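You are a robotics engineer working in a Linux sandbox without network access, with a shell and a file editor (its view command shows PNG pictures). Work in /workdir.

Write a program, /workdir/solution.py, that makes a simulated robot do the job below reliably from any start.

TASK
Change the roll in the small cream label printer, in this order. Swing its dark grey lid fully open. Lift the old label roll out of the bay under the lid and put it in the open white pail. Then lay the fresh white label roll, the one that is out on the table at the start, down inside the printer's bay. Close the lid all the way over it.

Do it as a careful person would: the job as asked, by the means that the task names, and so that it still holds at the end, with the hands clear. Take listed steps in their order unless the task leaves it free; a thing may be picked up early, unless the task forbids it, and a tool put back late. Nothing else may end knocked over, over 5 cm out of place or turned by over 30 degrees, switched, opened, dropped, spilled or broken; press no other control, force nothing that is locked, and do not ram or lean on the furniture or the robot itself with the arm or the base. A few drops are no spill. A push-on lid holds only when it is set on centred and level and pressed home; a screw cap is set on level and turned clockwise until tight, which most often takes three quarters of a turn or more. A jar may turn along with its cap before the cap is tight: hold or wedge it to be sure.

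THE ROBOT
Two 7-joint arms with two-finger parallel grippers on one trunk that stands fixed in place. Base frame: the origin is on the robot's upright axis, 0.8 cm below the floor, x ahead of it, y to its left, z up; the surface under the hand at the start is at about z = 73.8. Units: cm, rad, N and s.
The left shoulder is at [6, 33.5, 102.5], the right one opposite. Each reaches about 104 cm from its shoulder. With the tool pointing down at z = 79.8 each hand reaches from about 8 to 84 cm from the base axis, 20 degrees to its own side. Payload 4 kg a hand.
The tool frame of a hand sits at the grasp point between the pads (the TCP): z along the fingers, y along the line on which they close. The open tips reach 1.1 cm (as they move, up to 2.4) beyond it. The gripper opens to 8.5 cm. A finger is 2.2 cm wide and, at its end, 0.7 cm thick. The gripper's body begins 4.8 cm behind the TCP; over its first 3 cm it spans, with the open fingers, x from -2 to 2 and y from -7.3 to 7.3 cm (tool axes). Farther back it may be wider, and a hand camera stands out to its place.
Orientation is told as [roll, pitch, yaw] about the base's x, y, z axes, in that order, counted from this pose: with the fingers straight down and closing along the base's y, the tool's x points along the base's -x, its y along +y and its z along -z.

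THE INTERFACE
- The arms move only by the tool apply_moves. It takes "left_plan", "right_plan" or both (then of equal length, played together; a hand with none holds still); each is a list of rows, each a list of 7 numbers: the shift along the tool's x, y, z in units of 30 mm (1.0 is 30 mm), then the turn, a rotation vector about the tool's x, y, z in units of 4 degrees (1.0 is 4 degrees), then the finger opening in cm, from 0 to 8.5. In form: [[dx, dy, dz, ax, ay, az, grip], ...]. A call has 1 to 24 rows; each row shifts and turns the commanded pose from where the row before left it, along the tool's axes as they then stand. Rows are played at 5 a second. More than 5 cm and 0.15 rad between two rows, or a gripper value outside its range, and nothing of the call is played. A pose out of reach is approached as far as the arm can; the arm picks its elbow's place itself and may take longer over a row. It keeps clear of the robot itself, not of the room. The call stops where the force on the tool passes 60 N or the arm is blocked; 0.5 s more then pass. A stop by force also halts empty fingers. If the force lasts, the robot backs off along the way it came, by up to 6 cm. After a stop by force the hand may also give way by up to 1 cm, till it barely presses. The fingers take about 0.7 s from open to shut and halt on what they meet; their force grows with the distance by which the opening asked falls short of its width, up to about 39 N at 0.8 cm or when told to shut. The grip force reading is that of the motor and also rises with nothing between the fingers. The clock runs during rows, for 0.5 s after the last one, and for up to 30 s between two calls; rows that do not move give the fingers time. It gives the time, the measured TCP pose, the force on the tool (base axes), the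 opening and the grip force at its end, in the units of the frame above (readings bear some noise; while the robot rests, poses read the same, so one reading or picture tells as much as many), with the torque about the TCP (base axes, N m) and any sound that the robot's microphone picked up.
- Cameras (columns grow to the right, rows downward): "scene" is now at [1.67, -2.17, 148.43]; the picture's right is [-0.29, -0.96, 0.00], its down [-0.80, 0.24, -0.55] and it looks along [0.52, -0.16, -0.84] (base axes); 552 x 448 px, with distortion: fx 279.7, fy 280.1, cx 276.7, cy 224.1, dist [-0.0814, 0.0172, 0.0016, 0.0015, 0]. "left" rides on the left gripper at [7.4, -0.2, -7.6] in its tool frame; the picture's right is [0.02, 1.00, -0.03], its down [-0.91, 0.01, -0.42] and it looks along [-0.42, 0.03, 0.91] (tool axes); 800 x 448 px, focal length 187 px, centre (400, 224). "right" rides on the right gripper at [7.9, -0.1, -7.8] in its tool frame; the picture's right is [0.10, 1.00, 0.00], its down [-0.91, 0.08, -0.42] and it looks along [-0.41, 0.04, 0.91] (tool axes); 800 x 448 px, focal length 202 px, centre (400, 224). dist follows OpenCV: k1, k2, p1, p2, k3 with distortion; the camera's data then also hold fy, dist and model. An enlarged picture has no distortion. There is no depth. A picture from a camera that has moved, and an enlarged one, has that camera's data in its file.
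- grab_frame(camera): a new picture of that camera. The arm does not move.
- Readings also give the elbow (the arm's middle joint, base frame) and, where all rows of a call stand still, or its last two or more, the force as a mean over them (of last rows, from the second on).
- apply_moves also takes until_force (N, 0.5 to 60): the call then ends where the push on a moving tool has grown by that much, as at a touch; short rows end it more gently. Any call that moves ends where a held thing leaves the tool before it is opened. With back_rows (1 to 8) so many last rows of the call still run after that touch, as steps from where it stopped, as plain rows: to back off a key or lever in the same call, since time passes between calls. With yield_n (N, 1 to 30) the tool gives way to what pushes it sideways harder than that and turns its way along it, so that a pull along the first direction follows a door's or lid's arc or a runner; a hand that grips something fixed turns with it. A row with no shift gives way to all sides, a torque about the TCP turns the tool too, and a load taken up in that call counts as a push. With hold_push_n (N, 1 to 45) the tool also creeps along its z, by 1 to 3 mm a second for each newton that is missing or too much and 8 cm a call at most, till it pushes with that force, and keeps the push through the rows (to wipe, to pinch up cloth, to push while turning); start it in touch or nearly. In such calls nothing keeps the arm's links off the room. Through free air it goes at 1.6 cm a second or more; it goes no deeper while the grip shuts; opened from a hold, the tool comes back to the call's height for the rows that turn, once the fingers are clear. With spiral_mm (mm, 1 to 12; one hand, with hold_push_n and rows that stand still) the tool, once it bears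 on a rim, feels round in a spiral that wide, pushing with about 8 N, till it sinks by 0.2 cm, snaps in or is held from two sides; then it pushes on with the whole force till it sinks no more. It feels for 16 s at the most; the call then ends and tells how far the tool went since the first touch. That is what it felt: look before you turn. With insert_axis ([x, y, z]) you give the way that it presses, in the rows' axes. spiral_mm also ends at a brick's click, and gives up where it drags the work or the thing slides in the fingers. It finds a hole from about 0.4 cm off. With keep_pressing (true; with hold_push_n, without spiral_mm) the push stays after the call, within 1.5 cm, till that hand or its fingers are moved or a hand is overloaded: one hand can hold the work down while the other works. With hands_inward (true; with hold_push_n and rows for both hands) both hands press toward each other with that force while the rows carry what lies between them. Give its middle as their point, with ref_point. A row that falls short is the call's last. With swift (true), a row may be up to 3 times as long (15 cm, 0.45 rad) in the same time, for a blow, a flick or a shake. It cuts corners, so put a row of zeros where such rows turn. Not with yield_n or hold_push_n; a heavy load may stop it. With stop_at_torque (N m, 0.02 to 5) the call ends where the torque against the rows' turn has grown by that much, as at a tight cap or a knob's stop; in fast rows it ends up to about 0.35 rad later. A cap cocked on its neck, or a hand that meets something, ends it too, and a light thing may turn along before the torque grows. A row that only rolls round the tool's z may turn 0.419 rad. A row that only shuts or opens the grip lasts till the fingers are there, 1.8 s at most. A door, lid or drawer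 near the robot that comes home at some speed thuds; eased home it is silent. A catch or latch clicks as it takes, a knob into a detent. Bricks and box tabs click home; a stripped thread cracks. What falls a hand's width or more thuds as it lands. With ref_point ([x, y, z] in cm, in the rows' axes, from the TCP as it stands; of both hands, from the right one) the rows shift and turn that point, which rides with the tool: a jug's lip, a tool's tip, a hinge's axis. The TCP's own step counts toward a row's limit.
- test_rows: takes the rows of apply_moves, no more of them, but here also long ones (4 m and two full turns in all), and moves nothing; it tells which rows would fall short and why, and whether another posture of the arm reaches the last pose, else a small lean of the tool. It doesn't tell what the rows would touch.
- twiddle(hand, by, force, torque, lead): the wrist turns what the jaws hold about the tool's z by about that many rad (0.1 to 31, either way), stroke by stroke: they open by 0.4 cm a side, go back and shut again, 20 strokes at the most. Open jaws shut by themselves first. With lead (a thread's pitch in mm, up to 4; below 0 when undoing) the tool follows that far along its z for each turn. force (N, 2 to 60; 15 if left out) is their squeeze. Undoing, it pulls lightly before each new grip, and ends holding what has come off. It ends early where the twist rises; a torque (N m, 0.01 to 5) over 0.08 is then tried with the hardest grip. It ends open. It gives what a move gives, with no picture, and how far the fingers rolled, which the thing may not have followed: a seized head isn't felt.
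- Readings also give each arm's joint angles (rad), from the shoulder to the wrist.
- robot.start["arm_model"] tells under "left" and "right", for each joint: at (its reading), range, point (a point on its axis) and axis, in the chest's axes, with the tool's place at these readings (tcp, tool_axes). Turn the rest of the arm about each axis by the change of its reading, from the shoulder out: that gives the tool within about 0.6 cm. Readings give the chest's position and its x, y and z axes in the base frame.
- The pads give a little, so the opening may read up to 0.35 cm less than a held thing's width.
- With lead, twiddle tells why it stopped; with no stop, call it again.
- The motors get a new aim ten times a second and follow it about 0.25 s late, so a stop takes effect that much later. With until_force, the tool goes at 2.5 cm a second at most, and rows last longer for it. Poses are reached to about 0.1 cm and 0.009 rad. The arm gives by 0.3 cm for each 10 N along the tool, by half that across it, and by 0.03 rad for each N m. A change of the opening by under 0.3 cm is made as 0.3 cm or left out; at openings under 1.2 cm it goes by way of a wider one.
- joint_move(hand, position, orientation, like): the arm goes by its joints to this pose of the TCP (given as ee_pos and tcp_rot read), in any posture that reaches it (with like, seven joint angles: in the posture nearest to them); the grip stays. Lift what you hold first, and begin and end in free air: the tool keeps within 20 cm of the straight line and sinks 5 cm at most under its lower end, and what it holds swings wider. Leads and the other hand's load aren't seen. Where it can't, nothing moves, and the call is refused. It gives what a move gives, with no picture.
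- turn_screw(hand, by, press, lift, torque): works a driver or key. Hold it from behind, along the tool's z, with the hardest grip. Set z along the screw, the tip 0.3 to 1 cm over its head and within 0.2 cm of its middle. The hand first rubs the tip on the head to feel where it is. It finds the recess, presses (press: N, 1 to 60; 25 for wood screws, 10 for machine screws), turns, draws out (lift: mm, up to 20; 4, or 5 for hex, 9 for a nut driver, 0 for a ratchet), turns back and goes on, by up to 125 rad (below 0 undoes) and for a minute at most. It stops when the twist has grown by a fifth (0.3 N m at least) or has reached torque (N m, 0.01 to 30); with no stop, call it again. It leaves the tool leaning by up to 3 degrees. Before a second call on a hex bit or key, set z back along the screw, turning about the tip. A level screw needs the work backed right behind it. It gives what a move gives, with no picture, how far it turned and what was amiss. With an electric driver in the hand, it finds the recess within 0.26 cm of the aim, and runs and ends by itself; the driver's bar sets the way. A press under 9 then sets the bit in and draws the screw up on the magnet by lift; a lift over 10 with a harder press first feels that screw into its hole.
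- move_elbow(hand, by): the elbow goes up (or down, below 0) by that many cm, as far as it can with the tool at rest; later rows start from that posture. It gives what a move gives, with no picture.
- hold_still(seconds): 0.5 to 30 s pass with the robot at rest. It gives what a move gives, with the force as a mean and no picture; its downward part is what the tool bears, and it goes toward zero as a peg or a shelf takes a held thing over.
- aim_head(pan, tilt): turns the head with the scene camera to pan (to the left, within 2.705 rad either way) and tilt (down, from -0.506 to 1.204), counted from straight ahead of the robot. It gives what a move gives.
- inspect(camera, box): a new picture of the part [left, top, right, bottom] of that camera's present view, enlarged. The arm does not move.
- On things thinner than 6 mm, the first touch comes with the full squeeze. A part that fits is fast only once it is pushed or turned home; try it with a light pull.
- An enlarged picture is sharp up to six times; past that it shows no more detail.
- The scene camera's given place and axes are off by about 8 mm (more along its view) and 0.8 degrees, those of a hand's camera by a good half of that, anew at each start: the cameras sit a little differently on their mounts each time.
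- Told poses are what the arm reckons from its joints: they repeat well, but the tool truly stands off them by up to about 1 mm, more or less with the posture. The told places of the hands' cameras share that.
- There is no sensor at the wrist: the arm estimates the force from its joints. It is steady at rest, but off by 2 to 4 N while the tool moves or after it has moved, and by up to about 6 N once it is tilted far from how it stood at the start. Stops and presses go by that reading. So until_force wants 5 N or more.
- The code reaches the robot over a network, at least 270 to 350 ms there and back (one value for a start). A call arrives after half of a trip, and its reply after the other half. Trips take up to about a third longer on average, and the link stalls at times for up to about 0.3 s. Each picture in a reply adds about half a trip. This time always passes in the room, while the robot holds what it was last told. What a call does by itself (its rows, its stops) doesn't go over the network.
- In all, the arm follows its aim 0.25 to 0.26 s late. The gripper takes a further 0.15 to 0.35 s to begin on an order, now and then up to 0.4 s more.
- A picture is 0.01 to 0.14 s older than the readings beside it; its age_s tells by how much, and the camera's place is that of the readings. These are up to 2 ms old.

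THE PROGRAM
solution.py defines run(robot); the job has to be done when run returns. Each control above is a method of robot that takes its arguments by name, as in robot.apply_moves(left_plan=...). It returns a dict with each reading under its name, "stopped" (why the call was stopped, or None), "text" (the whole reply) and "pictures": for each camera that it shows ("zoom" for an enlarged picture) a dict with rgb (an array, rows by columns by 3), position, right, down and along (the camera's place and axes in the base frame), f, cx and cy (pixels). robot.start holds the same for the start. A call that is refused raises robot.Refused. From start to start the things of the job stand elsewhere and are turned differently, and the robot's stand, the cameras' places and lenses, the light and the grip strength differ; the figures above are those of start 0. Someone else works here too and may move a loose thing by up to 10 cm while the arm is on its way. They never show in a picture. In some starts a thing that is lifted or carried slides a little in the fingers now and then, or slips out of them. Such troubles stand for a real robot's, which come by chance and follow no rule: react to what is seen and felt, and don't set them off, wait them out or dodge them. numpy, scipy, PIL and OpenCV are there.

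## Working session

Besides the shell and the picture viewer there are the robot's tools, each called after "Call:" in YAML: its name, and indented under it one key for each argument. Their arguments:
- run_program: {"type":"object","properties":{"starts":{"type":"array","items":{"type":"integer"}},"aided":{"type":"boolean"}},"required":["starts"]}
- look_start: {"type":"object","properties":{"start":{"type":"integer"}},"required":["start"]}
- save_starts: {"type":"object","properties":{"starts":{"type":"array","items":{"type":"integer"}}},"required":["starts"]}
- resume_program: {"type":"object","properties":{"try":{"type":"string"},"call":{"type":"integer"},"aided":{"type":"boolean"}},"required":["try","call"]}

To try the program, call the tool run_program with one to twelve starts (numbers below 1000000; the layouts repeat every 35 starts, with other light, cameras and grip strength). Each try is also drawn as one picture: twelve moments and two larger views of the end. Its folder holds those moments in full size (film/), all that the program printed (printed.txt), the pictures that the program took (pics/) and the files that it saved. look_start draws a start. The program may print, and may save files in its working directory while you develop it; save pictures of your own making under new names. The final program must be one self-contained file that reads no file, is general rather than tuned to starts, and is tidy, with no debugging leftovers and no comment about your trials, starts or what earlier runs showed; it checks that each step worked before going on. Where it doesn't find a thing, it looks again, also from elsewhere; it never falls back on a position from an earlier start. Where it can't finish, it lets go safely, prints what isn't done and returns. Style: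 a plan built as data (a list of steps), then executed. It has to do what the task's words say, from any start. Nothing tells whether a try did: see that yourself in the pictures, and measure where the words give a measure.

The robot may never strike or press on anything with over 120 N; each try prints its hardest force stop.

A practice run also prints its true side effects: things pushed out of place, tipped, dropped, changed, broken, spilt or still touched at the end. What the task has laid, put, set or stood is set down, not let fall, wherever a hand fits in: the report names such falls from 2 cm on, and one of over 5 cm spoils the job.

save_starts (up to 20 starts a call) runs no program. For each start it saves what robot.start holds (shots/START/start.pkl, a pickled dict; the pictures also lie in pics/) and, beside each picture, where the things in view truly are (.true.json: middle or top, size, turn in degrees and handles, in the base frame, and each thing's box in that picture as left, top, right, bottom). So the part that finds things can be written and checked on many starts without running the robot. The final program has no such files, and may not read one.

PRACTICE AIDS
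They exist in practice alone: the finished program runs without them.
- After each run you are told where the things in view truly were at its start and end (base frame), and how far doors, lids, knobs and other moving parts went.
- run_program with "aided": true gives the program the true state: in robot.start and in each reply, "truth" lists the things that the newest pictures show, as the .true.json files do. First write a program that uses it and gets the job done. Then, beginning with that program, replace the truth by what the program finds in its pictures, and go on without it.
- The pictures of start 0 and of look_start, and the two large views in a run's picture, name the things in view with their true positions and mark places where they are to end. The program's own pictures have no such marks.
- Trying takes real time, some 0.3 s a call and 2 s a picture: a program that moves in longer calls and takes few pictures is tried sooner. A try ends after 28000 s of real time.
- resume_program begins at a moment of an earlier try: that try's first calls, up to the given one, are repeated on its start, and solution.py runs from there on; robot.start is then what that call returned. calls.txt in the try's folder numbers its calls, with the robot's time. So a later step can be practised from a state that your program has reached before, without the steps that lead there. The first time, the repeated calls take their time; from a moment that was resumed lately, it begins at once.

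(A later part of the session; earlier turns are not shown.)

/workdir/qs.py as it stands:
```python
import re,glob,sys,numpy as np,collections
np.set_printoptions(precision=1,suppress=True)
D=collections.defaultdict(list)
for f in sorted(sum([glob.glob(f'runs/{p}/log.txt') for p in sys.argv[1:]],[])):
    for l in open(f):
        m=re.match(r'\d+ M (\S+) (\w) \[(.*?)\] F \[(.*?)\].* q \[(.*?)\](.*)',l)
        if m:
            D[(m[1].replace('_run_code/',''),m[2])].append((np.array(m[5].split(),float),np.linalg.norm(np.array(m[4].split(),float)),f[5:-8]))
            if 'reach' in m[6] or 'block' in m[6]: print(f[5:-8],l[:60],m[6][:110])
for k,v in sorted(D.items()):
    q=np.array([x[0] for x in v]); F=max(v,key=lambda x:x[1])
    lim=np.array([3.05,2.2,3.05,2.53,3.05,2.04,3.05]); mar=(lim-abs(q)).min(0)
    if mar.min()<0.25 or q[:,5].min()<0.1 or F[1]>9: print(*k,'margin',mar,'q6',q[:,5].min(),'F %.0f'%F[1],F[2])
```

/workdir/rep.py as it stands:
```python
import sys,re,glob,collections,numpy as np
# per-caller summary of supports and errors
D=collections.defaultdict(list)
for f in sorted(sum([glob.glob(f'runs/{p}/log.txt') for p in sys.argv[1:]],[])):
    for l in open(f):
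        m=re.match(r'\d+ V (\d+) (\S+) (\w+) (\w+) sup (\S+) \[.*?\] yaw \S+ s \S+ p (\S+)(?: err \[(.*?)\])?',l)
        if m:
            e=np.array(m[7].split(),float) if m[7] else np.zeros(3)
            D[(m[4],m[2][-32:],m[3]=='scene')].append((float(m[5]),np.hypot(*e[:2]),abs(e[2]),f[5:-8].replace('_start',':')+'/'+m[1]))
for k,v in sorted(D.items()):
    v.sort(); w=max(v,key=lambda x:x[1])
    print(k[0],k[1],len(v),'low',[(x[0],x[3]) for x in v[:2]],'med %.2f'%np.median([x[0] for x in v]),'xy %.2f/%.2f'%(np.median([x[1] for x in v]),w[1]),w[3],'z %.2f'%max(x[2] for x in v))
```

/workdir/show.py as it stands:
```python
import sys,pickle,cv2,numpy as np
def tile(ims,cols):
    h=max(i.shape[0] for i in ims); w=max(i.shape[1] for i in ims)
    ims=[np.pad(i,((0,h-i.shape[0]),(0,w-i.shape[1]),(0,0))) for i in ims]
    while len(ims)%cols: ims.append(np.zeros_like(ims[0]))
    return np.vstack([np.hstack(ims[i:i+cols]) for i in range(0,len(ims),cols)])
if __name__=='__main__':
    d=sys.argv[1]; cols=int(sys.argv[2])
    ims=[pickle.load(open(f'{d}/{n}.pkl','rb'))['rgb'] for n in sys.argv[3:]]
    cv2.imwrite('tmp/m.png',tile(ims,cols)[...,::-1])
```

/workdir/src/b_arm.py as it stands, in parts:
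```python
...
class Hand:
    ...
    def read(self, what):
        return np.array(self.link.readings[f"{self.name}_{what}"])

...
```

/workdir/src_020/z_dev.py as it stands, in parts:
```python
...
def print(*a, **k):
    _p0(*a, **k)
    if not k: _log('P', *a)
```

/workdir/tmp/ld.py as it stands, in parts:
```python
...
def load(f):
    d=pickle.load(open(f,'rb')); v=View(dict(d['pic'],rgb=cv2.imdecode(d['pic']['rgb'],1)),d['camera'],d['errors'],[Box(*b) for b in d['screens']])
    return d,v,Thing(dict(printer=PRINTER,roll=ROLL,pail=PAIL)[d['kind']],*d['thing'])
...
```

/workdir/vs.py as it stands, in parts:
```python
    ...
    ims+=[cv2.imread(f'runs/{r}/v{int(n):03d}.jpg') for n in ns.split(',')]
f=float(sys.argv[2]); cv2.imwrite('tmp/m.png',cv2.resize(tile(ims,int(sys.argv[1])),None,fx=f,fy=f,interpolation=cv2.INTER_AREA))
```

Call:
run_program:
  starts: [121,1067,20319,351032,700034,9130,45509,106,777021,3503,560008,91011]

```text
start 121: the program ran to its end; ended at 411 s after 198 calls; force stops 0; side effects: none; picture: runs/026_start121/film.png
truly, at the start (base frame, cm): printer lid middle [69.9, 12.6, 82.6], turned to -0.0 degrees (shut 0.0, open 105.0); small pail middle [35.0, -36.6, 79.4], turned 104.0 degrees; label roll middle [36.0, 13.5, 75.9], turned -166.0 degrees; printer switch middle [61.1, 14.3, 80.9], turned to -12.0 degrees (shut -12.0, open 12.0); print key middle [61.7, 8.9, 81.0], slid to -0.0 (shut 0.0, open 0.3)
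truly, at the end (base frame, cm): printer lid middle [70.0, 13.3, 82.6], turned to -0.0 degrees (shut 0.0, open 105.0); label roll middle [35.8, -36.6, 76.7], turned 178.0 degrees; small pail middle [35.0, -36.6, 79.4], turned 104.0 degrees; printer roll bay top [70.0, 13.3, 74.2], turned -80.0 degrees
truly, parts that move: printer lid turns from 0 (shut) to 105 (open) degrees: -0 at the start, -0 to 105 on the way, -0 at the end; printer switch turns from -12 (shut) to 12 (open) degrees: -12 at the start, -12 to -12 on the way, -12 at the end; print key slides from 0 (shut) to 3 (open) mm: -0 at the start, -0 to -0 on the way, -0 at the end; sealer arm turns from -22 (shut) to 0 (open) degrees: -22 at the start, -22 to -22 on the way, -22 at the end
The roll is changed.

start 1067: the program ran to its end; ended at 366 s after 185 calls; force stops 0; side effects: none; picture: runs/026_start1067/film.png
truly, at the start (base frame, cm): printer lid middle [71.4, 1.0, 83.6], turned to 16.2 degrees (shut 0.0, open 105.0); label roll middle [70.2, 1.1, 77.1], turned -1.0 degrees; small pail middle [31.2, -20.2, 78.9], turned -106.0 degrees; label roll middle [62.2, 13.1, 75.4], turned -166.0 degrees; printer switch middle [62.4, 3.9, 80.4], turned to -12.0 degrees (shut -12.0, open 12.0); print key middle [62.2, -1.4, 80.4], slid to -0.0 (shut 0.0, open 0.3)
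truly, at the end (base frame, cm): printer lid middle [70.8, 1.1, 82.1], turned to -0.0 degrees (shut 0.0, open 105.0); label roll middle [31.7, -20.0, 76.2], turned -166.0 degrees; small pail middle [31.2, -20.2, 78.9], turned -106.0 degrees; printer roll bay top [70.8, 1.1, 73.8], turned -92.0 degrees; sealer arm middle [82.6, -39.8, 90.7], turned to -22.0 degrees (shut -22.0, open 0.0)
truly, parts that move: printer lid turns from 0 (shut) to 105 (open) degrees: 16.2 at the start, -0 to 105 on the way, -0 at the end; printer switch turns from -12 (shut) to 12 (open) degrees: -12 at the start, -12 to -12 on the way, -12 at the end; print key slides from 0 (shut) to 3 (open) mm: -0 at the start, -0 to -0 on the way, -0 at the end; sealer arm turns from -22 (shut) to 0 (open) degrees: -22 at the start, -22 to -22 on the way, -22 at the end
The roll is changed.

start 20319: the program ran to its end; ended at 376 s after 190 calls; force stops 0; side effects: none; picture: runs/026_start20319/film.png
truly, at the start (base frame, cm): printer lid middle [80.0, 0.2, 81.7], turned to 7.2 degrees (shut 0.0, open 105.0); label roll middle [79.2, 0.2, 76.2], turned -5.0 degrees; small pail middle [44.6, -31.4, 77.9], turned 165.0 degrees; label roll middle [53.0, 12.6, 74.5], turned -140.0 degrees
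truly, at the end (base frame, cm): printer lid middle [79.7, 0.2, 81.1], turned to -0.0 degrees (shut 0.0, open 105.0); label roll middle [44.6, -31.4, 75.3], turned -179.0 degrees; small pail middle [44.5, -31.4, 77.9], turned 165.0 degrees; label roll middle [79.4, 0.2, 76.3], turned 175.0 degrees; printer roll bay top [79.7, 0.2, 72.9], turned -94.0 degrees
truly, parts that move: printer lid turns from 0 (shut) to 105 (open) degrees: 7.2 at the start, -0 to 105 on the way, -0 at the end; printer switch turns from -12 (shut) to 12 (open) degrees: -12 at the start, -12 to -12 on the way, -12 at the end; print key slides from 0 (shut) to 3 (open) mm: -0 at the start, -0 to -0 on the way, -0 at the end; sealer arm turns from -22 (shut) to 0 (open) degrees: -22 at the start, -22 to -22 on the way, -22 at the end
The roll is changed.

start 351032: the program ran to its end; ended at 381 s after 180 calls; force stops 0; side effects: none; picture: runs/026_start351032/film.png
truly, at the start (base frame, cm): printer lid middle [71.4, 1.0, 83.6], turned to 16.2 degrees (shut 0.0, open 105.0); label roll middle [70.2, 1.1, 77.1], turned -1.0 degrees; small pail middle [31.2, -20.2, 78.9], turned -106.0 degrees; label roll middle [62.2, 13.1, 75.4], turned -166.0 degrees; printer switch middle [62.4, 3.9, 80.4], turned to -12.0 degrees (shut -12.0, open 12.0); print key middle [62.2, -1.4, 80.4], slid to -0.0 (shut 0.0, open 0.3); label printer middle [65.7, 1.2, 76.3], turned -91.0 degrees
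truly, at the end (base frame, cm): printer lid middle [70.8, 1.1, 82.1], turned to -0.0 degrees (shut 0.0, open 105.0); label roll middle [31.7, -20.0, 76.2], turned -166.0 degrees; small pail middle [31.3, -20.2, 78.9], turned -106.0 degrees; printer roll bay top [70.8, 1.1, 73.8], turned -92.0 degrees; sealer arm middle [82.6, -39.8, 90.7], turned to -22.0 degrees (shut -22.0, open 0.0)
truly, parts that move: printer lid turns from 0 (shut) to 105 (open) degrees: 16.2 at the start, -0 to 105 on the way, -0 at the end; printer switch turns from -12 (shut) to 12 (open) degrees: -12 at the start, -12 to -12 on the way, -12 at the end; print key slides from 0 (shut) to 3 (open) mm: -0 at the start, -0 to -0 on the way, -0 at the end; sealer arm turns from -22 (shut) to 0 (open) degrees: -22 at the start, -22 to -22 on the way, -22 at the end
The roll is changed.

start 700034: the program ran to its end; ended at 387 s after 194 calls; force stops 0; side effects: none; picture: runs/026_start700034/film.png
truly, at the start (base frame, cm): printer lid middle [75.3, 6.4, 92.4], turned to 9.9 degrees (shut 0.0, open 105.0); label roll middle [74.3, 6.4, 85.9], turned -1.0 degrees; small pail middle [35.4, -37.3, 87.9], turned 63.0 degrees; label roll middle [41.4, 30.8, 83.9], turned -54.0 degrees; printer switch middle [65.5, 9.5, 89.5], turned to -12.0 degrees (shut -12.0, open 12.0); print key middle [65.4, 3.5, 89.5], slid to -0.0 (shut 0.0, open 0.3); label printer middle [69.3, 6.5, 84.9], turned -91.0 degrees
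truly, at the end (base frame, cm): printer lid middle [75.2, 6.6, 91.4], turned to -0.0 degrees (shut 0.0, open 105.0); label roll middle [35.1, -37.1, 84.9], turned 176.0 degrees; small pail middle [35.4, -37.3, 87.9], turned 63.0 degrees; printer roll bay top [75.2, 6.6, 82.1], turned -90.0 degrees; sealer arm middle [88.8, -39.0, 101.1], turned to -22.0 degrees (shut -22.0, open 0.0)
truly, parts that move: printer lid turns from 0 (shut) to 105 (open) degrees: 9.9 at the start, -0 to 105 on the way, -0 at the end; printer switch turns from -12 (shut) to 12 (open) degrees: -12 at the start, -12 to -12 on the way, -12 at the end; print key slides from 0 (shut) to 3 (open) mm: -0 at the start, -0 to -0 on the way, -0 at the end; sealer arm turns from -22 (shut) to 0 (open) degrees: -22 at the start, -22 to -22 on the way, -22 at the end
The roll is changed.

start 9130: the program ran to its end; ended at 375 s after 191 calls; force stops 0; side effects: none; picture: runs/026_start9130/film.png
truly, at the start (base frame, cm): printer lid middle [72.9, 5.6, 84.9], turned to 19.3 degrees (shut 0.0, open 105.0); label roll middle [71.4, 5.6, 78.1], turned -4.0 degrees; small pail middle [32.7, -35.7, 79.9], turned -134.0 degrees; label roll middle [49.5, 35.1, 76.3], turned 129.0 degrees; printer switch middle [63.6, 8.9, 81.4], turned to -12.0 degrees (shut -12.0, open 12.0); print key middle [63.2, 3.4, 81.4], slid to -0.0 (shut 0.0, open 0.3); label printer middle [66.9, 5.9, 77.2], turned -94.0 degrees
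truly, at the end (base frame, cm): printer lid middle [72.0, 5.6, 83.1], turned to -0.0 degrees (shut 0.0, open 105.0); label roll middle [33.2, -35.6, 77.2], turned 177.0 degrees; small pail middle [32.7, -35.7, 79.9], turned -134.0 degrees; printer roll bay top [72.0, 5.6, 74.6], turned -94.0 degrees; sealer arm middle [82.5, -36.8, 92.0], turned to -22.0 degrees (shut -22.0, open 0.0)
truly, parts that move: printer lid turns from 0 (shut) to 105 (open) degrees: 19.3 at the start, -0 to 105 on the way, -0 at the end; printer switch turns from -12 (shut) to 12 (open) degrees: -12 at the start, -12 to -12 on the way, -12 at the end; print key slides from 0 (shut) to 3 (open) mm: -0 at the start, -0 to -0 on the way, -0 at the end; sealer arm turns from -22 (shut) to 0 (open) degrees: -22 at the start, -22 to -22 on the way, -22 at the end
The roll is changed.

start 45509: the program ran to its end; ended at 384 s after 187 calls; force stops 0; side effects: none; picture: runs/026_start45509/film.png
truly, at the start (base frame, cm): printer lid middle [76.8, 5.5, 93.1], turned to 13.3 degrees (shut 0.0, open 105.0); label roll middle [75.6, 5.6, 86.2], turned -4.0 degrees; small pail middle [28.2, -43.2, 88.1], turned -175.0 degrees; label roll middle [35.6, 29.3, 84.2], turned -154.0 degrees; printer switch middle [67.0, 9.2, 89.8], turned to -12.0 degrees (shut -12.0, open 12.0); print key middle [66.5, 3.3, 89.8], slid to -0.0 (shut 0.0, open 0.3); label printer middle [70.5, 6.0, 85.2], turned -94.0 degrees
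truly, at the end (base frame, cm): printer lid middle [76.6, 5.5, 91.7], turned to -0.0 degrees (shut 0.0, open 105.0); label roll middle [28.3, -43.2, 85.2], turned 168.0 degrees; small pail middle [28.2, -43.2, 88.1], turned -175.0 degrees; printer roll bay top [76.6, 5.5, 82.4], turned -95.0 degrees; sealer arm middle [87.0, -41.0, 101.4], turned to -22.0 degrees (shut -22.0, open 0.0)
truly, parts that move: printer lid turns from 0 (shut) to 105 (open) degrees: 13.3 at the start, -0 to 105 on the way, -0 at the end; printer switch turns from -12 (shut) to 12 (open) degrees: -12 at the start, -12 to -12 on the way, -12 at the end; print key slides from 0 (shut) to 3 (open) mm: -0 at the start, -0 to -0 on the way, -0 at the end; sealer arm turns from -22 (shut) to 0 (open) degrees: -22 at the start, -22 to -22 on the way, -22 at the end
The roll is changed.

start 106: the program ran to its end; ended at 398 s after 189 calls; force stops 0; side effects: none; picture: runs/026_start106/film.png
truly, at the start (base frame, cm): printer lid middle [80.8, -6.4, 92.7], turned to 7.9 degrees (shut 0.0, open 105.0); label roll middle [79.9, -6.3, 86.3], turned -7.0 degrees; small pail middle [35.4, -34.6, 88.3], turned -108.0 degrees; label roll middle [60.9, 18.3, 84.4], turned 145.0 degrees; print key middle [70.7, -8.2, 90.0], slid to -0.0 (shut 0.0, open 0.3); printer switch middle [71.5, -2.3, 90.0], turned to -12.0 degrees (shut -12.0, open 12.0)
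truly, at the end (base frame, cm): printer lid middle [80.8, -6.5, 91.8], turned to -0.0 degrees (shut 0.0, open 105.0); label roll middle [35.2, -34.7, 85.3], turned 179.0 degrees; small pail middle [35.4, -34.6, 88.3], turned -108.0 degrees; label roll middle [80.2, -6.4, 86.4], turned 174.0 degrees; printer roll bay top [80.8, -6.5, 82.6], turned -96.0 degrees; sealer arm middle [89.4, -53.0, 101.5], turned to -22.0 degrees (shut -22.0, open 0.0)
truly, parts that move: printer lid turns from 0 (shut) to 105 (open) degrees: 7.9 at the start, -0 to 105 on the way, -0 at the end; print key slides from 0 (shut) to 3 (open) mm: -0 at the start, -0 to -0 on the way, -0 at the end; printer switch turns from -12 (shut) to 12 (open) degrees: -12 at the start, -12 to -12 on the way, -12 at the end; sealer arm turns from -22 (shut) to 0 (open) degrees: -22 at the start, -22 to -22 on the way, -22 at the end
The roll is changed.

start 777021: the program ran to its end; ended at 401 s after 189 calls; force stops 0; side effects: none; picture: runs/026_start777021/film.png
truly, at the start (base frame, cm): printer lid middle [77.0, 0.3, 92.7], turned to 16.7 degrees (shut 0.0, open 105.0); label roll middle [75.6, 0.4, 85.5], turned -5.0 degrees; small pail middle [31.5, -50.8, 87.4], turned 94.0 degrees; label roll middle [55.3, 27.5, 83.5], turned -64.0 degrees; print key middle [66.5, -1.7, 89.1], slid to -0.0 (shut 0.0, open 0.3); printer switch middle [67.1, 4.2, 89.1], turned to -12.0 degrees (shut -12.0, open 12.0); label printer middle [70.6, 0.9, 84.5], turned -95.0 degrees
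truly, at the end (base frame, cm): printer lid middle [76.7, 0.2, 91.0], turned to -0.0 degrees (shut 0.0, open 105.0); label roll middle [31.9, -50.9, 84.4], turned 163.0 degrees; small pail middle [31.5, -50.8, 87.4], turned 94.0 degrees; label roll middle [76.9, 0.2, 85.5], turned -5.0 degrees; sealer arm middle [86.4, -46.0, 100.6], turned to -22.0 degrees (shut -22.0, open 0.0)
truly, parts that move: printer lid turns from 0 (shut) to 105 (open) degrees: 16.7 at the start, -0 to 105 on the way, -0 at the end; print key slides from 0 (shut) to 3 (open) mm: -0 at the start, -0 to -0 on the way, -0 at the end; printer switch turns from -12 (shut) to 12 (open) degrees: -12 at the start, -12 to -12 on the way, -12 at the end; sealer arm turns from -22 (shut) to 0 (open) degrees: -22 at the start, -22 to -22 on the way, -22 at the end
The roll is changed.

start 3503: the program ran to its end; ended at 426 s after 203 calls; force stops 0; side effects: none; picture: runs/026_start3503/film.png
truly, at the start (base frame, cm): printer lid middle [78.8, 2.6, 88.1], turned to -0.0 degrees (shut 0.0, open 105.0); small pail middle [32.1, -36.2, 84.7], turned -24.0 degrees; label roll middle [37.3, 25.5, 80.9], turned 103.0 degrees
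truly, at the end (base frame, cm): printer lid middle [79.3, 3.4, 88.1], turned to -0.0 degrees (shut 0.0, open 105.0); label roll middle [32.0, -36.3, 81.7], turned 178.0 degrees; small pail middle [32.1, -36.2, 84.7], turned -24.0 degrees; printer roll bay top [79.3, 3.4, 79.1], turned -93.0 degrees; sealer arm middle [87.9, -42.5, 97.5], turned to -22.0 degrees (shut -22.0, open 0.0)
truly, parts that move: printer lid turns from 0 (shut) to 105 (open) degrees: -0 at the start, -0 to 104.7 on the way, -0 at the end; sealer arm turns from -22 (shut) to 0 (open) degrees: -22 at the start, -22 to -22 on the way, -22 at the end; printer switch turns from -12 (shut) to 12 (open) degrees: -12 at the start, -12 to -12 on the way, -12 at the end; print key slides from 0 (shut) to 3 (open) mm: -0 at the start, -0 to -0 on the way, -0 at the end
The roll is changed.

start 560008: the program ran to its end; ended at 394 s after 189 calls; force stops 0; side effects: none; picture: runs/026_start560008/film.png
truly, at the start (base frame, cm): printer lid middle [76.1, -0.2, 91.9], turned to 14.5 degrees (shut 0.0, open 105.0); label roll middle [74.8, 0.0, 85.0], turned -6.0 degrees; small pail middle [35.1, -38.4, 87.0], turned 73.0 degrees; label roll middle [54.8, 15.8, 83.1], turned -128.0 degrees; printer switch middle [66.6, 3.8, 88.6], turned to -12.0 degrees (shut -12.0, open 12.0); print key middle [65.9, -2.0, 88.6], slid to -0.0 (shut 0.0, open 0.3)
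truly, at the end (base frame, cm): printer lid middle [75.7, -0.1, 90.4], turned to -0.0 degrees (shut 0.0, open 105.0); label roll middle [35.6, -38.4, 84.0], turned 175.0 degrees; small pail middle [35.2, -38.3, 87.0], turned 73.0 degrees; label roll middle [75.1, 0.1, 85.1], turned 175.0 degrees; printer roll bay top [75.7, -0.1, 81.3], turned -95.0 degrees; sealer arm middle [84.5, -45.8, 99.9], turned to -22.0 degrees (shut -22.0, open 0.0)
truly, parts that move: printer lid turns from 0 (shut) to 105 (open) degrees: 14.5 at the start, -0 to 105 on the way, -0 at the end; printer switch turns from -12 (shut) to 12 (open) degrees: -12 at the start, -12 to -12 on the way, -12 at the end; print key slides from 0 (shut) to 3 (open) mm: -0 at the start, -0 to -0 on the way, -0 at the end; sealer arm turns from -22 (shut) to 0 (open) degrees: -22 at the start, -22 to -22 on the way, -22 at the end
The roll is changed.

start 91011: the program ran to its end; ended at 403 s after 198 calls; force stops 0; side effects: none; picture: runs/026_start91011/film.png
truly, at the start (base frame, cm): printer lid middle [77.9, 11.9, 92.1], turned to -0.0 degrees (shut 0.0, open 105.0); small pail middle [33.5, -34.8, 88.5], turned -65.0 degrees; label roll middle [43.5, 37.9, 84.6], turned -176.0 degrees; print key middle [68.4, 8.9, 90.2], slid to -0.0 (shut 0.0, open 0.3); printer switch middle [68.5, 14.9, 90.2], turned to -12.0 degrees (shut -12.0, open 12.0)
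truly, at the end (base frame, cm): printer lid middle [78.3, 12.1, 92.1], turned to -0.0 degrees (shut 0.0, open 105.0); label roll middle [33.5, -34.8, 85.5], turned 179.0 degrees; small pail middle [33.5, -34.8, 88.5], turned -65.0 degrees; printer roll bay top [78.3, 12.1, 82.7], turned -90.0 degrees
truly, parts that move: printer lid turns from 0 (shut) to 105 (open) degrees: -0 at the start, -0 to 105 on the way, -0 at the end; print key slides from 0 (shut) to 3 (open) mm: -0 at the start, -0 to -0 on the way, -0 at the end; printer switch turns from -12 (shut) to 12 (open) degrees: -12 at the start, -12 to -12 on the way, -12 at the end; sealer arm turns from -22 (shut) to 0 (open) degrees: -22 at the start, -22 to -22 on the way, -22 at the end
The roll is changed.
```

```bash
cd /workdir && cat > chk.py <<'EOF'
import sys,glob,re,cv2,numpy as np
# per try: the views behind the pail, bay and lid checks
rows=[]
for d in sorted(glob.glob(f'runs/{sys.argv[1]}_start*')):
    L=open(d+'/log.txt').read().split('\n')
    tiles=[]
    for key in ('old_roll_is_in_pail/look/sight','fresh_roll_is_in_bay/look/sight',None):
        v=[l.split()[2] for l in L if ' V ' in l and (key is None or key in l)][-1]
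        im=cv2.imread(f'{d}/v{int(v):03d}.jpg'); h,w=im.shape[:2]; s=170/max(h,w)
        t=np.zeros((170,170,3),np.uint8); im=cv2.resize(im,None,fx=s,fy=s,interpolation=cv2.INTER_AREA); t[:im.shape[0],:im.shape[1]]=im[:170,:170]
        tiles.append(t)
    r=np.hstack(tiles); cv2.putText(r,d.split('start')[1],(2,165),0,.5,(0,255,0),2); rows.append(r)
while len(rows)%3: rows.append(rows[0]*0)
cv2.imwrite('tmp/m.png',np.vstack([np.hstack(rows[i:i+3]) for i in range(0,len(rows),3)]))
EOF
python3 chk.py 026; python3 rep.py '026*'; python3 qs.py '026*'
```

```text
pail find/look/sight 28 low [(0.3, '026:700034/33'), (0.31, '026:700034/46')] med 0.95 xy 0.00/0.00 026:700034/33 z 0.00
pail set_in_pail/approach/confirmed 24 low [(0.87, '026:3503/41'), (0.87, '026:3503/42')] med 0.92 xy 0.00/0.00 026:3503/41 z 0.00
pail spot/sweep/sight 32 low [(0.21, '026:9130/25'), (0.23, '026:9130/22')] med 0.33 xy 0.00/0.00 026:9130/25 z 0.00
printer _run_code/measure_printer/sight 74 low [(0.0, '026:777021/3'), (0.0, '026:777021/4')] med 0.92 xy 0.00/0.00 026:777021/3 z 0.00
printer find/look/sight 111 low [(0.74, '026:121/31'), (0.74, '026:121/62')] med 0.85 xy 0.00/0.00 026:121/31 z 0.00
printer lay_in_bay/approach/confirmed 24 low [(0.9, '026:20319/50'), (0.9, '026:20319/51')] med 0.96 xy 0.00/0.00 026:20319/50 z 0.00
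printer measure_printer/sweep/sight 27 low [(0.1, '026:560008/6'), (0.11, '026:560008/2')] med 0.22 xy 0.00/0.00 026:560008/6 z 0.00
printer n_code/measure_printer/<genexpr> 72 low [(0.81, '026:1067/13'), (0.82, '026:91011/14')] med 0.91 xy 0.00/0.00 026:1067/13 z 0.00
printer n_code/measure_printer/<genexpr> 12 low [(0.81, '026:777021/10'), (0.82, '026:20319/8')] med 0.84 xy 0.00/0.00 026:777021/10 z 0.00
printer ress_lid_home/approach/confirmed 24 low [(0.96, '026:106/63'), (0.96, '026:106/64')] med 0.97 xy 0.00/0.00 026:106/63 z 0.00
printer swing/approach/confirmed 96 low [(0.68, '026:3503/69'), (0.68, '026:3503/70')] med 0.90 xy 0.00/0.00 026:3503/69 z 0.00
printer unlatch_lid/approach/confirmed 6 low [(0.79, '026:3503/27'), (0.79, '026:3503/28')] med 0.85 xy 0.00/0.00 026:3503/27 z 0.00
roll find/look/sight 48 low [(0.87, '026:45509/50'), (0.88, '026:106/44')] med 0.94 xy 0.00/0.00 026:45509/50 z 0.00
roll fresh_roll_is_in_bay/look/sight 12 low [(0.88, '026:9130/68'), (0.89, '026:777021/61')] med 0.92 xy 0.00/0.00 026:9130/68 z 0.00
roll lay_in_bay/regauge/confirmed 72 low [(0.49, '026:351032/53'), (0.5, '026:121/60')] med 0.88 xy 0.00/0.00 026:351032/53 z 0.00
roll old_roll_is_in_pail/look/sight 12 low [(0.83, '026:1067/44'), (0.83, '026:777021/43')] med 0.89 xy 0.00/0.00 026:1067/44 z 0.00
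roll set_in_pail/regauge/confirmed 72 low [(0.46, '026:45509/41'), (0.47, '026:20319/37')] med 0.91 xy 0.00/0.00 026:45509/41 z 0.00
roll spot/sweep/sight 34 low [(0.0, '026:3503/22'), (0.04, '026:777021/18')] med 0.55 xy 0.00/0.00 026:3503/22 z 0.00
roll take/approach/confirmed 48 low [(0.72, '026:45509/51'), (0.72, '026:45509/52')] med 0.88 xy 0.00/0.00 026:45509/51 z 0.00
roll take_by_side/approach/confirmed 24 low [(0.79, '026:700034/50'), (0.79, '026:700034/51')] med 0.91 xy 0.00/0.00 026:700034/50 z 0.00
find/look/travel r margin [2.2 1.3 2.6 0.7 2.3 0.2 2. ] q6 0.2 F 5 026_start106
grab/seize/grip l margin [2.  0.7 1.9 0.2 2.1 0.8 0.1] q6 0.1 F 7 026_start91011
raise_lid/swing r margin [2.4 1.1 2.8 1.7 2.3 0.9 1.9] q6 0.5 F 12 026_start20319
set_in_pail/go r margin [2.8 1.9 2.6 0.2 2.9 0.8 2.6] q6 0.7 F 4 026_start1067
set_in_pail/set_down r margin [2.6 1.6 2.5 0.  2.6 1.2 2.4] q6 0.1 F 4 026_start1067
set_in_pail/set_down/grip r margin [2.6 1.6 2.6 0.  2.6 1.4 2.4] q6 0.1 F 3 026_start1067
take l margin [2.1 1.5 2.1 0.2 2.4 1.2 2.1] q6 0.0 F 3 026_start3503
take/go l margin [2.1 1.6 2.1 0.2 2.5 1.1 2.1] q6 0.1 F 3 026_start700034
take/grip l margin [1.8 1.6 1.9 0.2 2.5 0.6 2.1] q6 0.1 F 3 026_start3503
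take_by_side/approach/travel l margin [1.9 0.8 1.8 0.3 2.2 0.6 0.1] q6 0.4 F 4 026_start121
take_by_side/go l margin [2.  0.7 1.9 0.3 2.1 0.8 0.1] q6 0.2 F 6 026_start91011
unlatch_lid l margin [1.5 0.6 1.5 0.3 0.4 0.9 0.5] q6 -0.6 F 7 026_start3503
unlatch_lid/approach/go l margin [1.5 0.8 1.5 0.4 0.6 1.5 1.7] q6 -0.5 F 6 026_start3503
unlatch_lid/approach/travel l margin [1.5 0.8 1.5 0.4 0.6 1.5 1.7] q6 -0.5 F 6 026_start3503
unlatch_lid/go l margin [1.5 0.7 1.5 0.4 0.5 1.4 1.6] q6 -0.6 F 6 026_start3503
```

View /workdir/tmp/m.png

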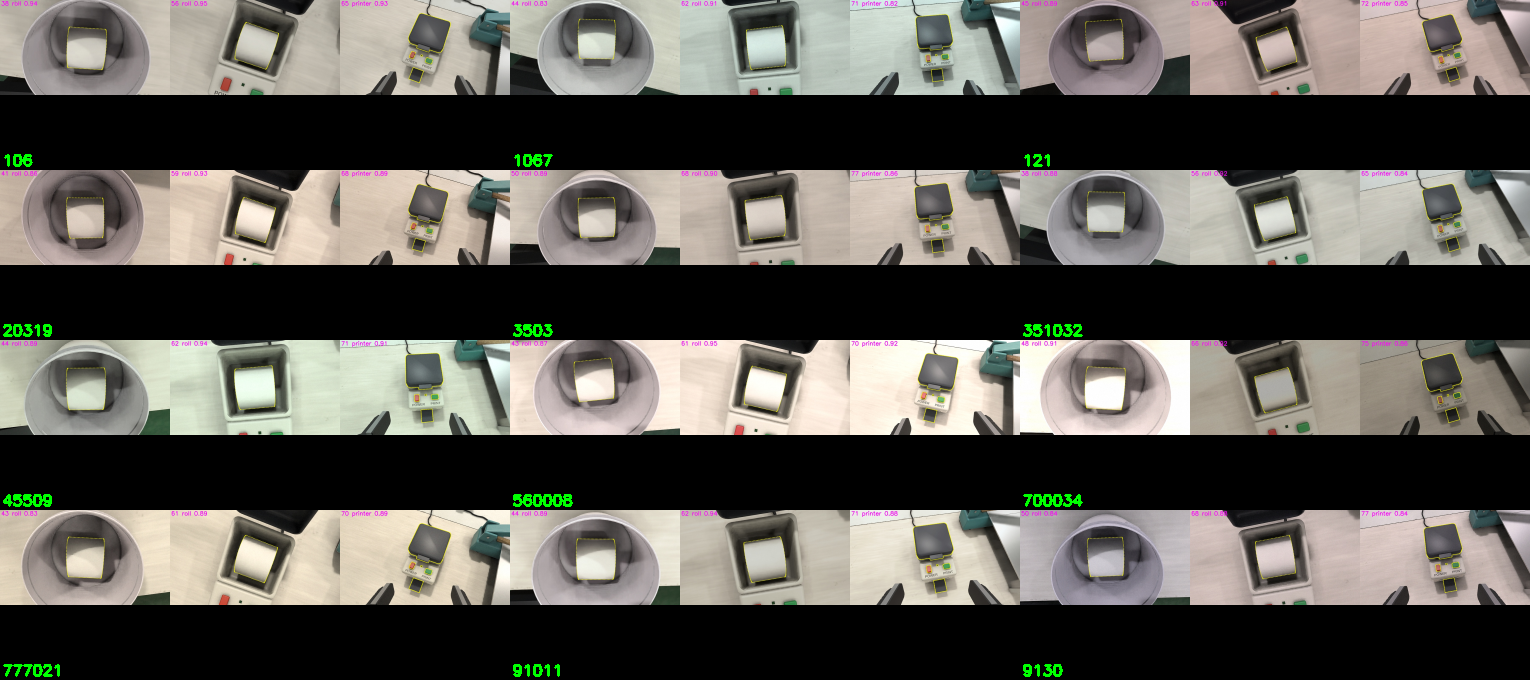

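```bash
cd /workdir && grep ' V ' runs/026_start700034/log.txt | grep -E 'pail|right' | cut -c1-130 | head -50; python3 vs.py 3 0.6 026_start700034:33,34,35,46,47,40 2>&1 | tail -2; cat vs.py
```

```text
54 V 10 _run_code/measure_printer/sight right printer sup 0.96 [79.6  6.7 92.1] yaw -0.5 s 1.000 p 10.4
59 V 11 _run_code/measure_printer/sight right printer sup 0.86 [79.7  7.7 91.4] yaw -0.4 s 1.000 p 10.1
66 V 12 _run_code/measure_printer/sight right printer sup 0.95 [79.7  5.3 91.2] yaw -0.2 s 1.000 p 10.0
66 V 17 _run_code/measure_printer/<genexpr> right printer sup 0.95 [81.1  6.4 89.5] yaw -0.7 s 1.065 p 10.0
66 V 18 _run_code/measure_printer/<genexpr> right printer sup 0.85 [81.1  6.4 89.5] yaw -0.7 s 1.065 p 10.0
66 V 19 _run_code/measure_printer/<genexpr> right printer sup 0.94 [81.1  6.4 89.5] yaw -0.7 s 1.065 p 10.0
80 V 20 spot/sweep/sight scene pail sup 0.86 [ 35.2 -36.9  80.7] yaw 0.0 s 1.065 p 0.0
154 V 31 find/look/sight right pail sup 0.85 [ 35.2 -37.3  80.7] yaw 0.0 s 1.065 p 0.0
154 V 32 find/look/sight right pail sup 0.37 [ 35.3 -37.8  80.7] yaw 0.0 s 1.065 p 0.0
154 V 33 find/look/sight right pail sup 0.30 [ 41.  -35.8  80.7] yaw 0.0 s 1.065 p 0.0
161 V 34 find/look/sight right roll sup 0.96 [74.6  6.6 86. ] yaw 89.4 s 1.065 p 90.0
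166 V 35 take/approach/confirmed right roll sup 0.95 [74.6  6.7 86. ] yaw 89.4 s 1.065 p 90.0
166 V 36 take/approach/confirmed right roll sup 0.95 [74.6  6.7 86. ] yaw 89.4 s 1.065 p 90.0
186 V 37 set_in_pail/approach/confirmed right pail sup 0.92 [ 35.3 -37.2  80.7] yaw 0.0 s 1.065 p 0.0
186 V 38 set_in_pail/approach/confirmed right pail sup 0.92 [ 35.3 -37.2  80.7] yaw 0.0 s 1.065 p 0.0
188 V 39 set_in_pail/regauge/confirmed right roll sup 0.54 [ 35.8 -36.9 101.9] yaw -93.7 s 1.065 p 90.0
188 V 40 set_in_pail/regauge/confirmed right roll sup 0.97 [ 35.5 -37.2 100.8] yaw -93.8 s 1.065 p 90.0
188 V 41 set_in_pail/regauge/confirmed right roll sup 0.97 [ 35.5 -37.2 100.7] yaw -93.7 s 1.065 p 90.0
188 V 42 set_in_pail/regauge/confirmed right roll sup 0.97 [ 35.5 -37.2 100.7] yaw -93.8 s 1.065 p 90.0
188 V 43 set_in_pail/regauge/confirmed right roll sup 0.51 [ 34.7 -37.5 100. ] yaw -93.5 s 1.065 p 90.0
188 V 44 set_in_pail/regauge/confirmed right roll sup 0.97 [ 35.5 -37.2 100.8] yaw -93.8 s 1.065 p 90.0
211 V 45 find/look/sight right pail sup 0.76 [ 35.2 -37.3  80.7] yaw 0.0 s 1.065 p 0.0
211 V 46 find/look/sight right pail sup 0.31 [ 41.1 -35.8  80.7] yaw 0.0 s 1.065 p 0.0
211 V 47 find/look/sight right pail sup 0.33 [ 35.9 -35.4  80.7] yaw 0.0 s 1.065 p 0.0
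215 V 48 old_roll_is_in_pail/look/sight right roll sup 0.91 [ 35.1 -37.1  84.9] yaw 266.1 s 1.065 p 90.0
import sys,cv2
from show import tile
# vs.py cols scale run:n,n ...
ims=[]
for a in sys.argv[3:]:
    r,ns=a.split(':')
    ims+=[cv2.imread(f'runs/{r}/v{int(n):03d}.jpg') for n in ns.split(',')]
f=float(sys.argv[2]); cv2.imwrite('tmp/m.png',cv2.resize(tile(ims,int(sys.argv[1])),None,fx=f,fy=f,interpolation=cv2.INTER_AREA))
```

```bash
cd /workdir && python3 vs.py 3 0.6 026_start700034:31,45,38,40,34,10
```

```text
(no output)
```

View /workdir/tmp/m.png

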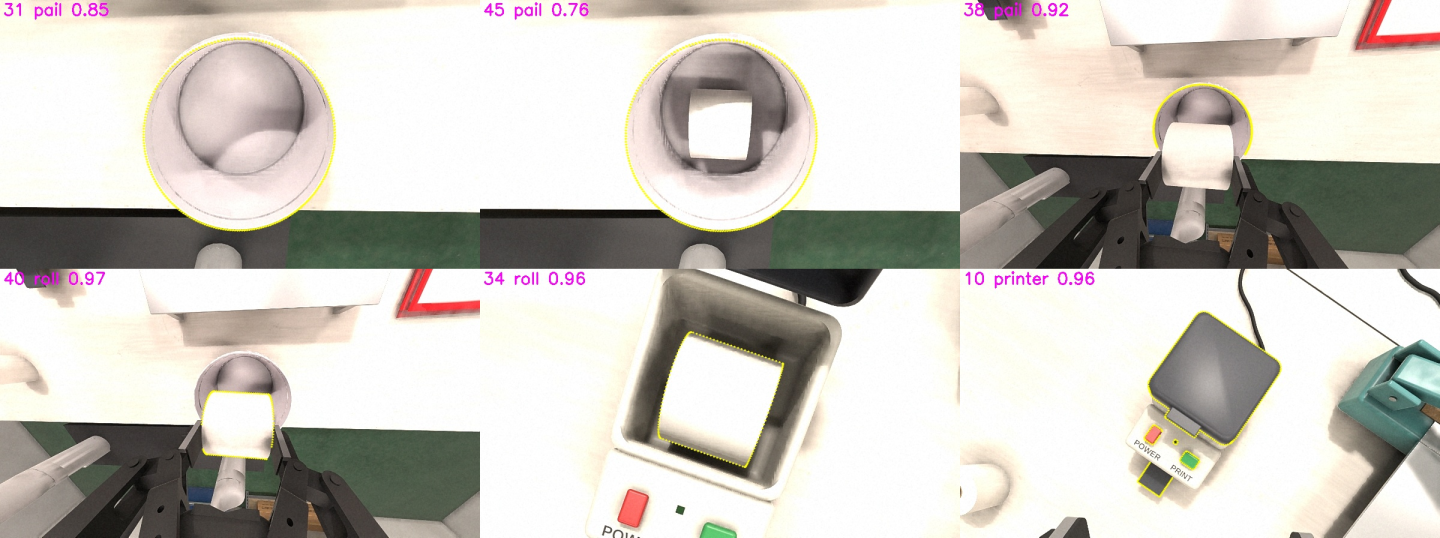

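```bash
cd /workdir && cat > expo.py <<'EOF'
import glob,pickle,numpy as np,cv2,sys
R=[]
for f in glob.glob('shots/*/start.pkl'):
    n=int(f.split('/')[1]); d=pickle.load(open(f,'rb'))
    for c,p in d['pictures'].items():
        im=np.asarray(p['rgb'],np.uint8); g=im.mean(2).astype(np.float32)
        noise=np.median(abs(g-cv2.GaussianBlur(g,(0,0),1.5)))
        gy,gx=np.gradient(g); a=np.percentile(np.hypot(gx,gy),99.5); gy,gx=np.gradient(cv2.GaussianBlur(g,(0,0),1.5)); b=np.percentile(np.hypot(gx,gy),99.5)
        br=im[g>np.percentile(g,70)].mean(0)
        R.append((c,n,np.percentile(g,85),(im.min(2)>=250).mean(),noise,a/b,np.ptp(br)/br.mean()))
for c in ('scene','left','right'):
    X=[r for r in R if r[0]==c]; print(c,len(X))
    for name,i,s in (('bright',2,-1),('sat',3,-1),('dark',2,1),('noisy',4,-1),('blur',5,1),('cast',6,-1)):
        print('  ',name,[(r[1],round(float(r[i]),2)) for r in sorted(X,key=lambda r:s*r[i])[:6]])
EOF
python3 expo.py
```

```text
scene 35
   bright [(21, 240.67), (34, 238.67), (15, 228.33), (14, 213.0), (19, 212.33), (10, 212.0)]
   sat [(21, 0.02), (15, 0.01), (32, 0.0), (28, 0.0), (19, 0.0), (31, 0.0)]
   dark [(9, 141.33), (3, 164.67), (17, 166.0), (5, 171.67), (6, 175.67), (0, 177.0)]
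   noisy [(0, 2.01), (24, 2.01), (1, 1.88), (10, 1.85), (33, 1.82), (15, 1.74)]
   blur [(34, 1.87), (5, 1.89), (29, 1.89), (13, 1.9), (25, 1.93), (15, 1.95)]
   cast [(10, 0.23), (27, 0.13), (33, 0.13), (7, 0.12), (12, 0.12), (1, 0.12)]
left 35
   bright [(18, 231.67), (20, 228.33), (21, 226.67), (27, 219.67), (34, 218.0), (11, 211.67)]
   sat [(2, 0.01), (33, 0.01), (18, 0.01), (20, 0.0), (26, 0.0), (11, 0.0)]
   dark [(9, 137.67), (3, 163.33), (22, 170.67), (28, 170.67), (15, 171.33), (4, 176.67)]
   noisy [(21, 1.78), (30, 1.63), (11, 1.51), (23, 1.5), (0, 1.48), (17, 1.4)]
   blur [(9, 1.53), (20, 1.63), (5, 1.65), (22, 1.65), (29, 1.68), (32, 1.72)]
   cast [(12, 0.19), (6, 0.17), (5, 0.16), (32, 0.16), (10, 0.16), (20, 0.16)]
right 35
   bright [(18, 242.0), (34, 241.67), (21, 241.33), (11, 236.33), (20, 230.0), (19, 223.33)]
   sat [(18, 0.01), (11, 0.01), (2, 0.01), (24, 0.01), (21, 0.01), (34, 0.0)]
   dark [(9, 157.67), (15, 168.33), (22, 173.0), (4, 176.33), (17, 179.33), (7, 181.33)]
   noisy [(1, 1.85), (25, 1.66), (2, 1.65), (29, 1.48), (0, 1.47), (15, 1.46)]
   blur [(17, 1.54), (29, 1.6), (11, 1.67), (19, 1.7), (27, 1.71), (5, 1.77)]
   cast [(26, 0.22), (20, 0.2), (25, 0.17), (16, 0.16), (12, 0.15), (28, 0.14)]
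```

Call:
save_starts:
  starts: [200,201,202,203,204,205,206,207,208,209,210,211,212,213,214,215,216,217,218,700034]

```text
shots/200: start.pkl, pics/000_scene.true.json, pics/000_right.true.json, pics/000_left.true.json
shots/201: start.pkl, pics/000_scene.true.json, pics/000_right.true.json, pics/000_left.true.json
shots/202: start.pkl, pics/000_scene.true.json, pics/000_right.true.json, pics/000_left.true.json
shots/203: start.pkl, pics/000_scene.true.json, pics/000_right.true.json, pics/000_left.true.json
shots/204: start.pkl, pics/000_scene.true.json, pics/000_right.true.json, pics/000_left.true.json
shots/205: start.pkl, pics/000_scene.true.json, pics/000_right.true.json, pics/000_left.true.json
shots/206: start.pkl, pics/000_scene.true.json, pics/000_right.true.json, pics/000_left.true.json
shots/207: start.pkl, pics/000_scene.true.json, pics/000_right.true.json, pics/000_left.true.json
shots/208: start.pkl, pics/000_scene.true.json, pics/000_right.true.json, pics/000_left.true.json
shots/209: start.pkl, pics/000_scene.true.json, pics/000_right.true.json, pics/000_left.true.json
shots/210: start.pkl, pics/000_scene.true.json, pics/000_right.true.json, pics/000_left.true.json
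shots/211: start.pkl, pics/000_scene.true.json, pics/000_right.true.json, pics/000_left.true.json
shots/212: start.pkl, pics/000_scene.true.json, pics/000_right.true.json, pics/000_left.true.json
shots/213: start.pkl, pics/000_scene.true.json, pics/000_right.true.json, pics/000_left.true.json
shots/214: start.pkl, pics/000_scene.true.json, pics/000_right.true.json, pics/000_left.true.json
shots/215: start.pkl, pics/000_scene.true.json, pics/000_right.true.json, pics/000_left.true.json
shots/216: start.pkl, pics/000_scene.true.json, pics/000_right.true.json, pics/000_left.true.json
shots/217: start.pkl, pics/000_scene.true.json, pics/000_right.true.json, pics/000_left.true.json
shots/218: start.pkl, pics/000_scene.true.json, pics/000_right.true.json, pics/000_left.true.json
shots/700034: start.pkl, pics/000_scene.true.json, pics/000_right.true.json, pics/000_left.true.json
```

Call:
save_starts:
  starts: [219,220,221,222,223,224,225,226,227,228,229,230,231,232,233,234,235,236,237,238]

```text
shots/219: start.pkl, pics/000_scene.true.json, pics/000_right.true.json, pics/000_left.true.json
shots/220: start.pkl, pics/000_scene.true.json, pics/000_right.true.json, pics/000_left.true.json
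shots/221: start.pkl, pics/000_scene.true.json, pics/000_right.true.json, pics/000_left.true.json
shots/222: start.pkl, pics/000_scene.true.json, pics/000_right.true.json, pics/000_left.true.json
shots/223: start.pkl, pics/000_scene.true.json, pics/000_right.true.json, pics/000_left.true.json
shots/224: start.pkl, pics/000_scene.true.json, pics/000_right.true.json, pics/000_left.true.json
shots/225: start.pkl, pics/000_scene.true.json, pics/000_right.true.json, pics/000_left.true.json
shots/226: start.pkl, pics/000_scene.true.json, pics/000_right.true.json, pics/000_left.true.json
shots/227: start.pkl, pics/000_scene.true.json, pics/000_right.true.json, pics/000_left.true.json
shots/228: start.pkl, pics/000_scene.true.json, pics/000_right.true.json, pics/000_left.true.json
shots/229: start.pkl, pics/000_scene.true.json, pics/000_right.true.json, pics/000_left.true.json
shots/230: start.pkl, pics/000_scene.true.json, pics/000_right.true.json, pics/000_left.true.json
shots/231: start.pkl, pics/000_scene.true.json, pics/000_right.true.json, pics/000_left.true.json
shots/232: start.pkl, pics/000_scene.true.json, pics/000_right.true.json, pics/000_left.true.json
shots/233: start.pkl, pics/000_scene.true.json, pics/000_right.true.json, pics/000_left.true.json
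shots/234: start.pkl, pics/000_scene.true.json, pics/000_right.true.json, pics/000_left.true.json
shots/235: start.pkl, pics/000_scene.true.json, pics/000_right.true.json, pics/000_left.true.json
shots/236: start.pkl, pics/000_scene.true.json, pics/000_right.true.json, pics/000_left.true.json
shots/237: start.pkl, pics/000_scene.true.json, pics/000_right.true.json, pics/000_left.true.json
shots/238: start.pkl, pics/000_scene.true.json, pics/000_right.true.json, pics/000_left.true.json
```

Call:
save_starts:
  starts: [239,240,241,242,243,244,245,246,247,248,249,250,251,252,253,254,255,256,257,258]

```text
shots/239: start.pkl, pics/000_scene.true.json, pics/000_right.true.json, pics/000_left.true.json
shots/240: start.pkl, pics/000_scene.true.json, pics/000_right.true.json, pics/000_left.true.json
shots/241: start.pkl, pics/000_scene.true.json, pics/000_right.true.json, pics/000_left.true.json
shots/242: start.pkl, pics/000_scene.true.json, pics/000_right.true.json, pics/000_left.true.json
shots/243: start.pkl, pics/000_scene.true.json, pics/000_right.true.json, pics/000_left.true.json
shots/244: start.pkl, pics/000_scene.true.json, pics/000_right.true.json, pics/000_left.true.json
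shots/245: start.pkl, pics/000_scene.true.json, pics/000_right.true.json, pics/000_left.true.json
shots/246: start.pkl, pics/000_scene.true.json, pics/000_right.true.json, pics/000_left.true.json
shots/247: start.pkl, pics/000_scene.true.json, pics/000_right.true.json, pics/000_left.true.json
shots/248: start.pkl, pics/000_scene.true.json, pics/000_right.true.json, pics/000_left.true.json
shots/249: start.pkl, pics/000_scene.true.json, pics/000_right.true.json, pics/000_left.true.json
shots/250: start.pkl, pics/000_scene.true.json, pics/000_right.true.json, pics/000_left.true.json
shots/251: start.pkl, pics/000_scene.true.json, pics/000_right.true.json, pics/000_left.true.json
shots/252: start.pkl, pics/000_scene.true.json, pics/000_right.true.json, pics/000_left.true.json
shots/253: start.pkl, pics/000_scene.true.json, pics/000_right.true.json, pics/000_left.true.json
shots/254: start.pkl, pics/000_scene.true.json, pics/000_right.true.json, pics/000_left.true.json
shots/255: start.pkl, pics/000_scene.true.json, pics/000_right.true.json, pics/000_left.true.json
shots/256: start.pkl, pics/000_scene.true.json, pics/000_right.true.json, pics/000_left.true.json
shots/257: start.pkl, pics/000_scene.true.json, pics/000_right.true.json, pics/000_left.true.json
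shots/258: start.pkl, pics/000_scene.true.json, pics/000_right.true.json, pics/000_left.true.json
```

Call:
save_starts:
  starts: [259,260,261,262,263,264,265,266,267,268,269,270,271,272,273,274,275,276,277,278]

```text
shots/259: start.pkl, pics/000_scene.true.json, pics/000_right.true.json, pics/000_left.true.json
shots/260: start.pkl, pics/000_scene.true.json, pics/000_right.true.json, pics/000_left.true.json
shots/261: start.pkl, pics/000_scene.true.json, pics/000_right.true.json, pics/000_left.true.json
shots/262: start.pkl, pics/000_scene.true.json, pics/000_right.true.json, pics/000_left.true.json
shots/263: start.pkl, pics/000_scene.true.json, pics/000_right.true.json, pics/000_left.true.json
shots/264: start.pkl, pics/000_scene.true.json, pics/000_right.true.json, pics/000_left.true.json
shots/265: start.pkl, pics/000_scene.true.json, pics/000_right.true.json, pics/000_left.true.json
shots/266: start.pkl, pics/000_scene.true.json, pics/000_right.true.json, pics/000_left.true.json
shots/267: start.pkl, pics/000_scene.true.json, pics/000_right.true.json, pics/000_left.true.json
shots/268: start.pkl, pics/000_scene.true.json, pics/000_right.true.json, pics/000_left.true.json
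shots/269: start.pkl, pics/000_scene.true.json, pics/000_right.true.json, pics/000_left.true.json
shots/270: start.pkl, pics/000_scene.true.json, pics/000_right.true.json, pics/000_left.true.json
shots/271: start.pkl, pics/000_scene.true.json, pics/000_right.true.json, pics/000_left.true.json
shots/272: start.pkl, pics/000_scene.true.json, pics/000_right.true.json, pics/000_left.true.json
shots/273: start.pkl, pics/000_scene.true.json, pics/000_right.true.json, pics/000_left.true.json
shots/274: start.pkl, pics/000_scene.true.json, pics/000_right.true.json, pics/000_left.true.json
shots/275: start.pkl, pics/000_scene.true.json, pics/000_right.true.json, pics/000_left.true.json
shots/276: start.pkl, pics/000_scene.true.json, pics/000_right.true.json, pics/000_left.true.json
shots/277: start.pkl, pics/000_scene.true.json, pics/000_right.true.json, pics/000_left.true.json
shots/278: start.pkl, pics/000_scene.true.json, pics/000_right.true.json, pics/000_left.true.json
```

Call:
save_starts:
  starts: [279,280,281,282,283,284,285,286,287,288,289,290,291,292,293,294,295,296,297,298]

```text
shots/279: start.pkl, pics/000_scene.true.json, pics/000_right.true.json, pics/000_left.true.json
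shots/280: start.pkl, pics/000_scene.true.json, pics/000_right.true.json, pics/000_left.true.json
shots/281: start.pkl, pics/000_scene.true.json, pics/000_right.true.json, pics/000_left.true.json
shots/282: start.pkl, pics/000_scene.true.json, pics/000_right.true.json, pics/000_left.true.json
shots/283: start.pkl, pics/000_scene.true.json, pics/000_right.true.json, pics/000_left.true.json
shots/284: start.pkl, pics/000_scene.true.json, pics/000_right.true.json, pics/000_left.true.json
shots/285: start.pkl, pics/000_scene.true.json, pics/000_right.true.json, pics/000_left.true.json
shots/286: start.pkl, pics/000_scene.true.json, pics/000_right.true.json, pics/000_left.true.json
shots/287: start.pkl, pics/000_scene.true.json, pics/000_right.true.json, pics/000_left.true.json
shots/288: start.pkl, pics/000_scene.true.json, pics/000_right.true.json, pics/000_left.true.json
shots/289: start.pkl, pics/000_scene.true.json, pics/000_right.true.json, pics/000_left.true.json
shots/290: start.pkl, pics/000_scene.true.json, pics/000_right.true.json, pics/000_left.true.json
shots/291: start.pkl, pics/000_scene.true.json, pics/000_right.true.json, pics/000_left.true.json
shots/292: start.pkl, pics/000_scene.true.json, pics/000_right.true.json, pics/000_left.true.json
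shots/293: start.pkl, pics/000_scene.true.json, pics/000_right.true.json, pics/000_left.true.json
shots/294: start.pkl, pics/000_scene.true.json, pics/000_right.true.json, pics/000_left.true.json
shots/295: start.pkl, pics/000_scene.true.json, pics/000_right.true.json, pics/000_left.true.json
shots/296: start.pkl, pics/000_scene.true.json, pics/000_right.true.json, pics/000_left.true.json
shots/297: start.pkl, pics/000_scene.true.json, pics/000_right.true.json, pics/000_left.true.json
shots/298: start.pkl, pics/000_scene.true.json, pics/000_right.true.json, pics/000_left.true.json
```

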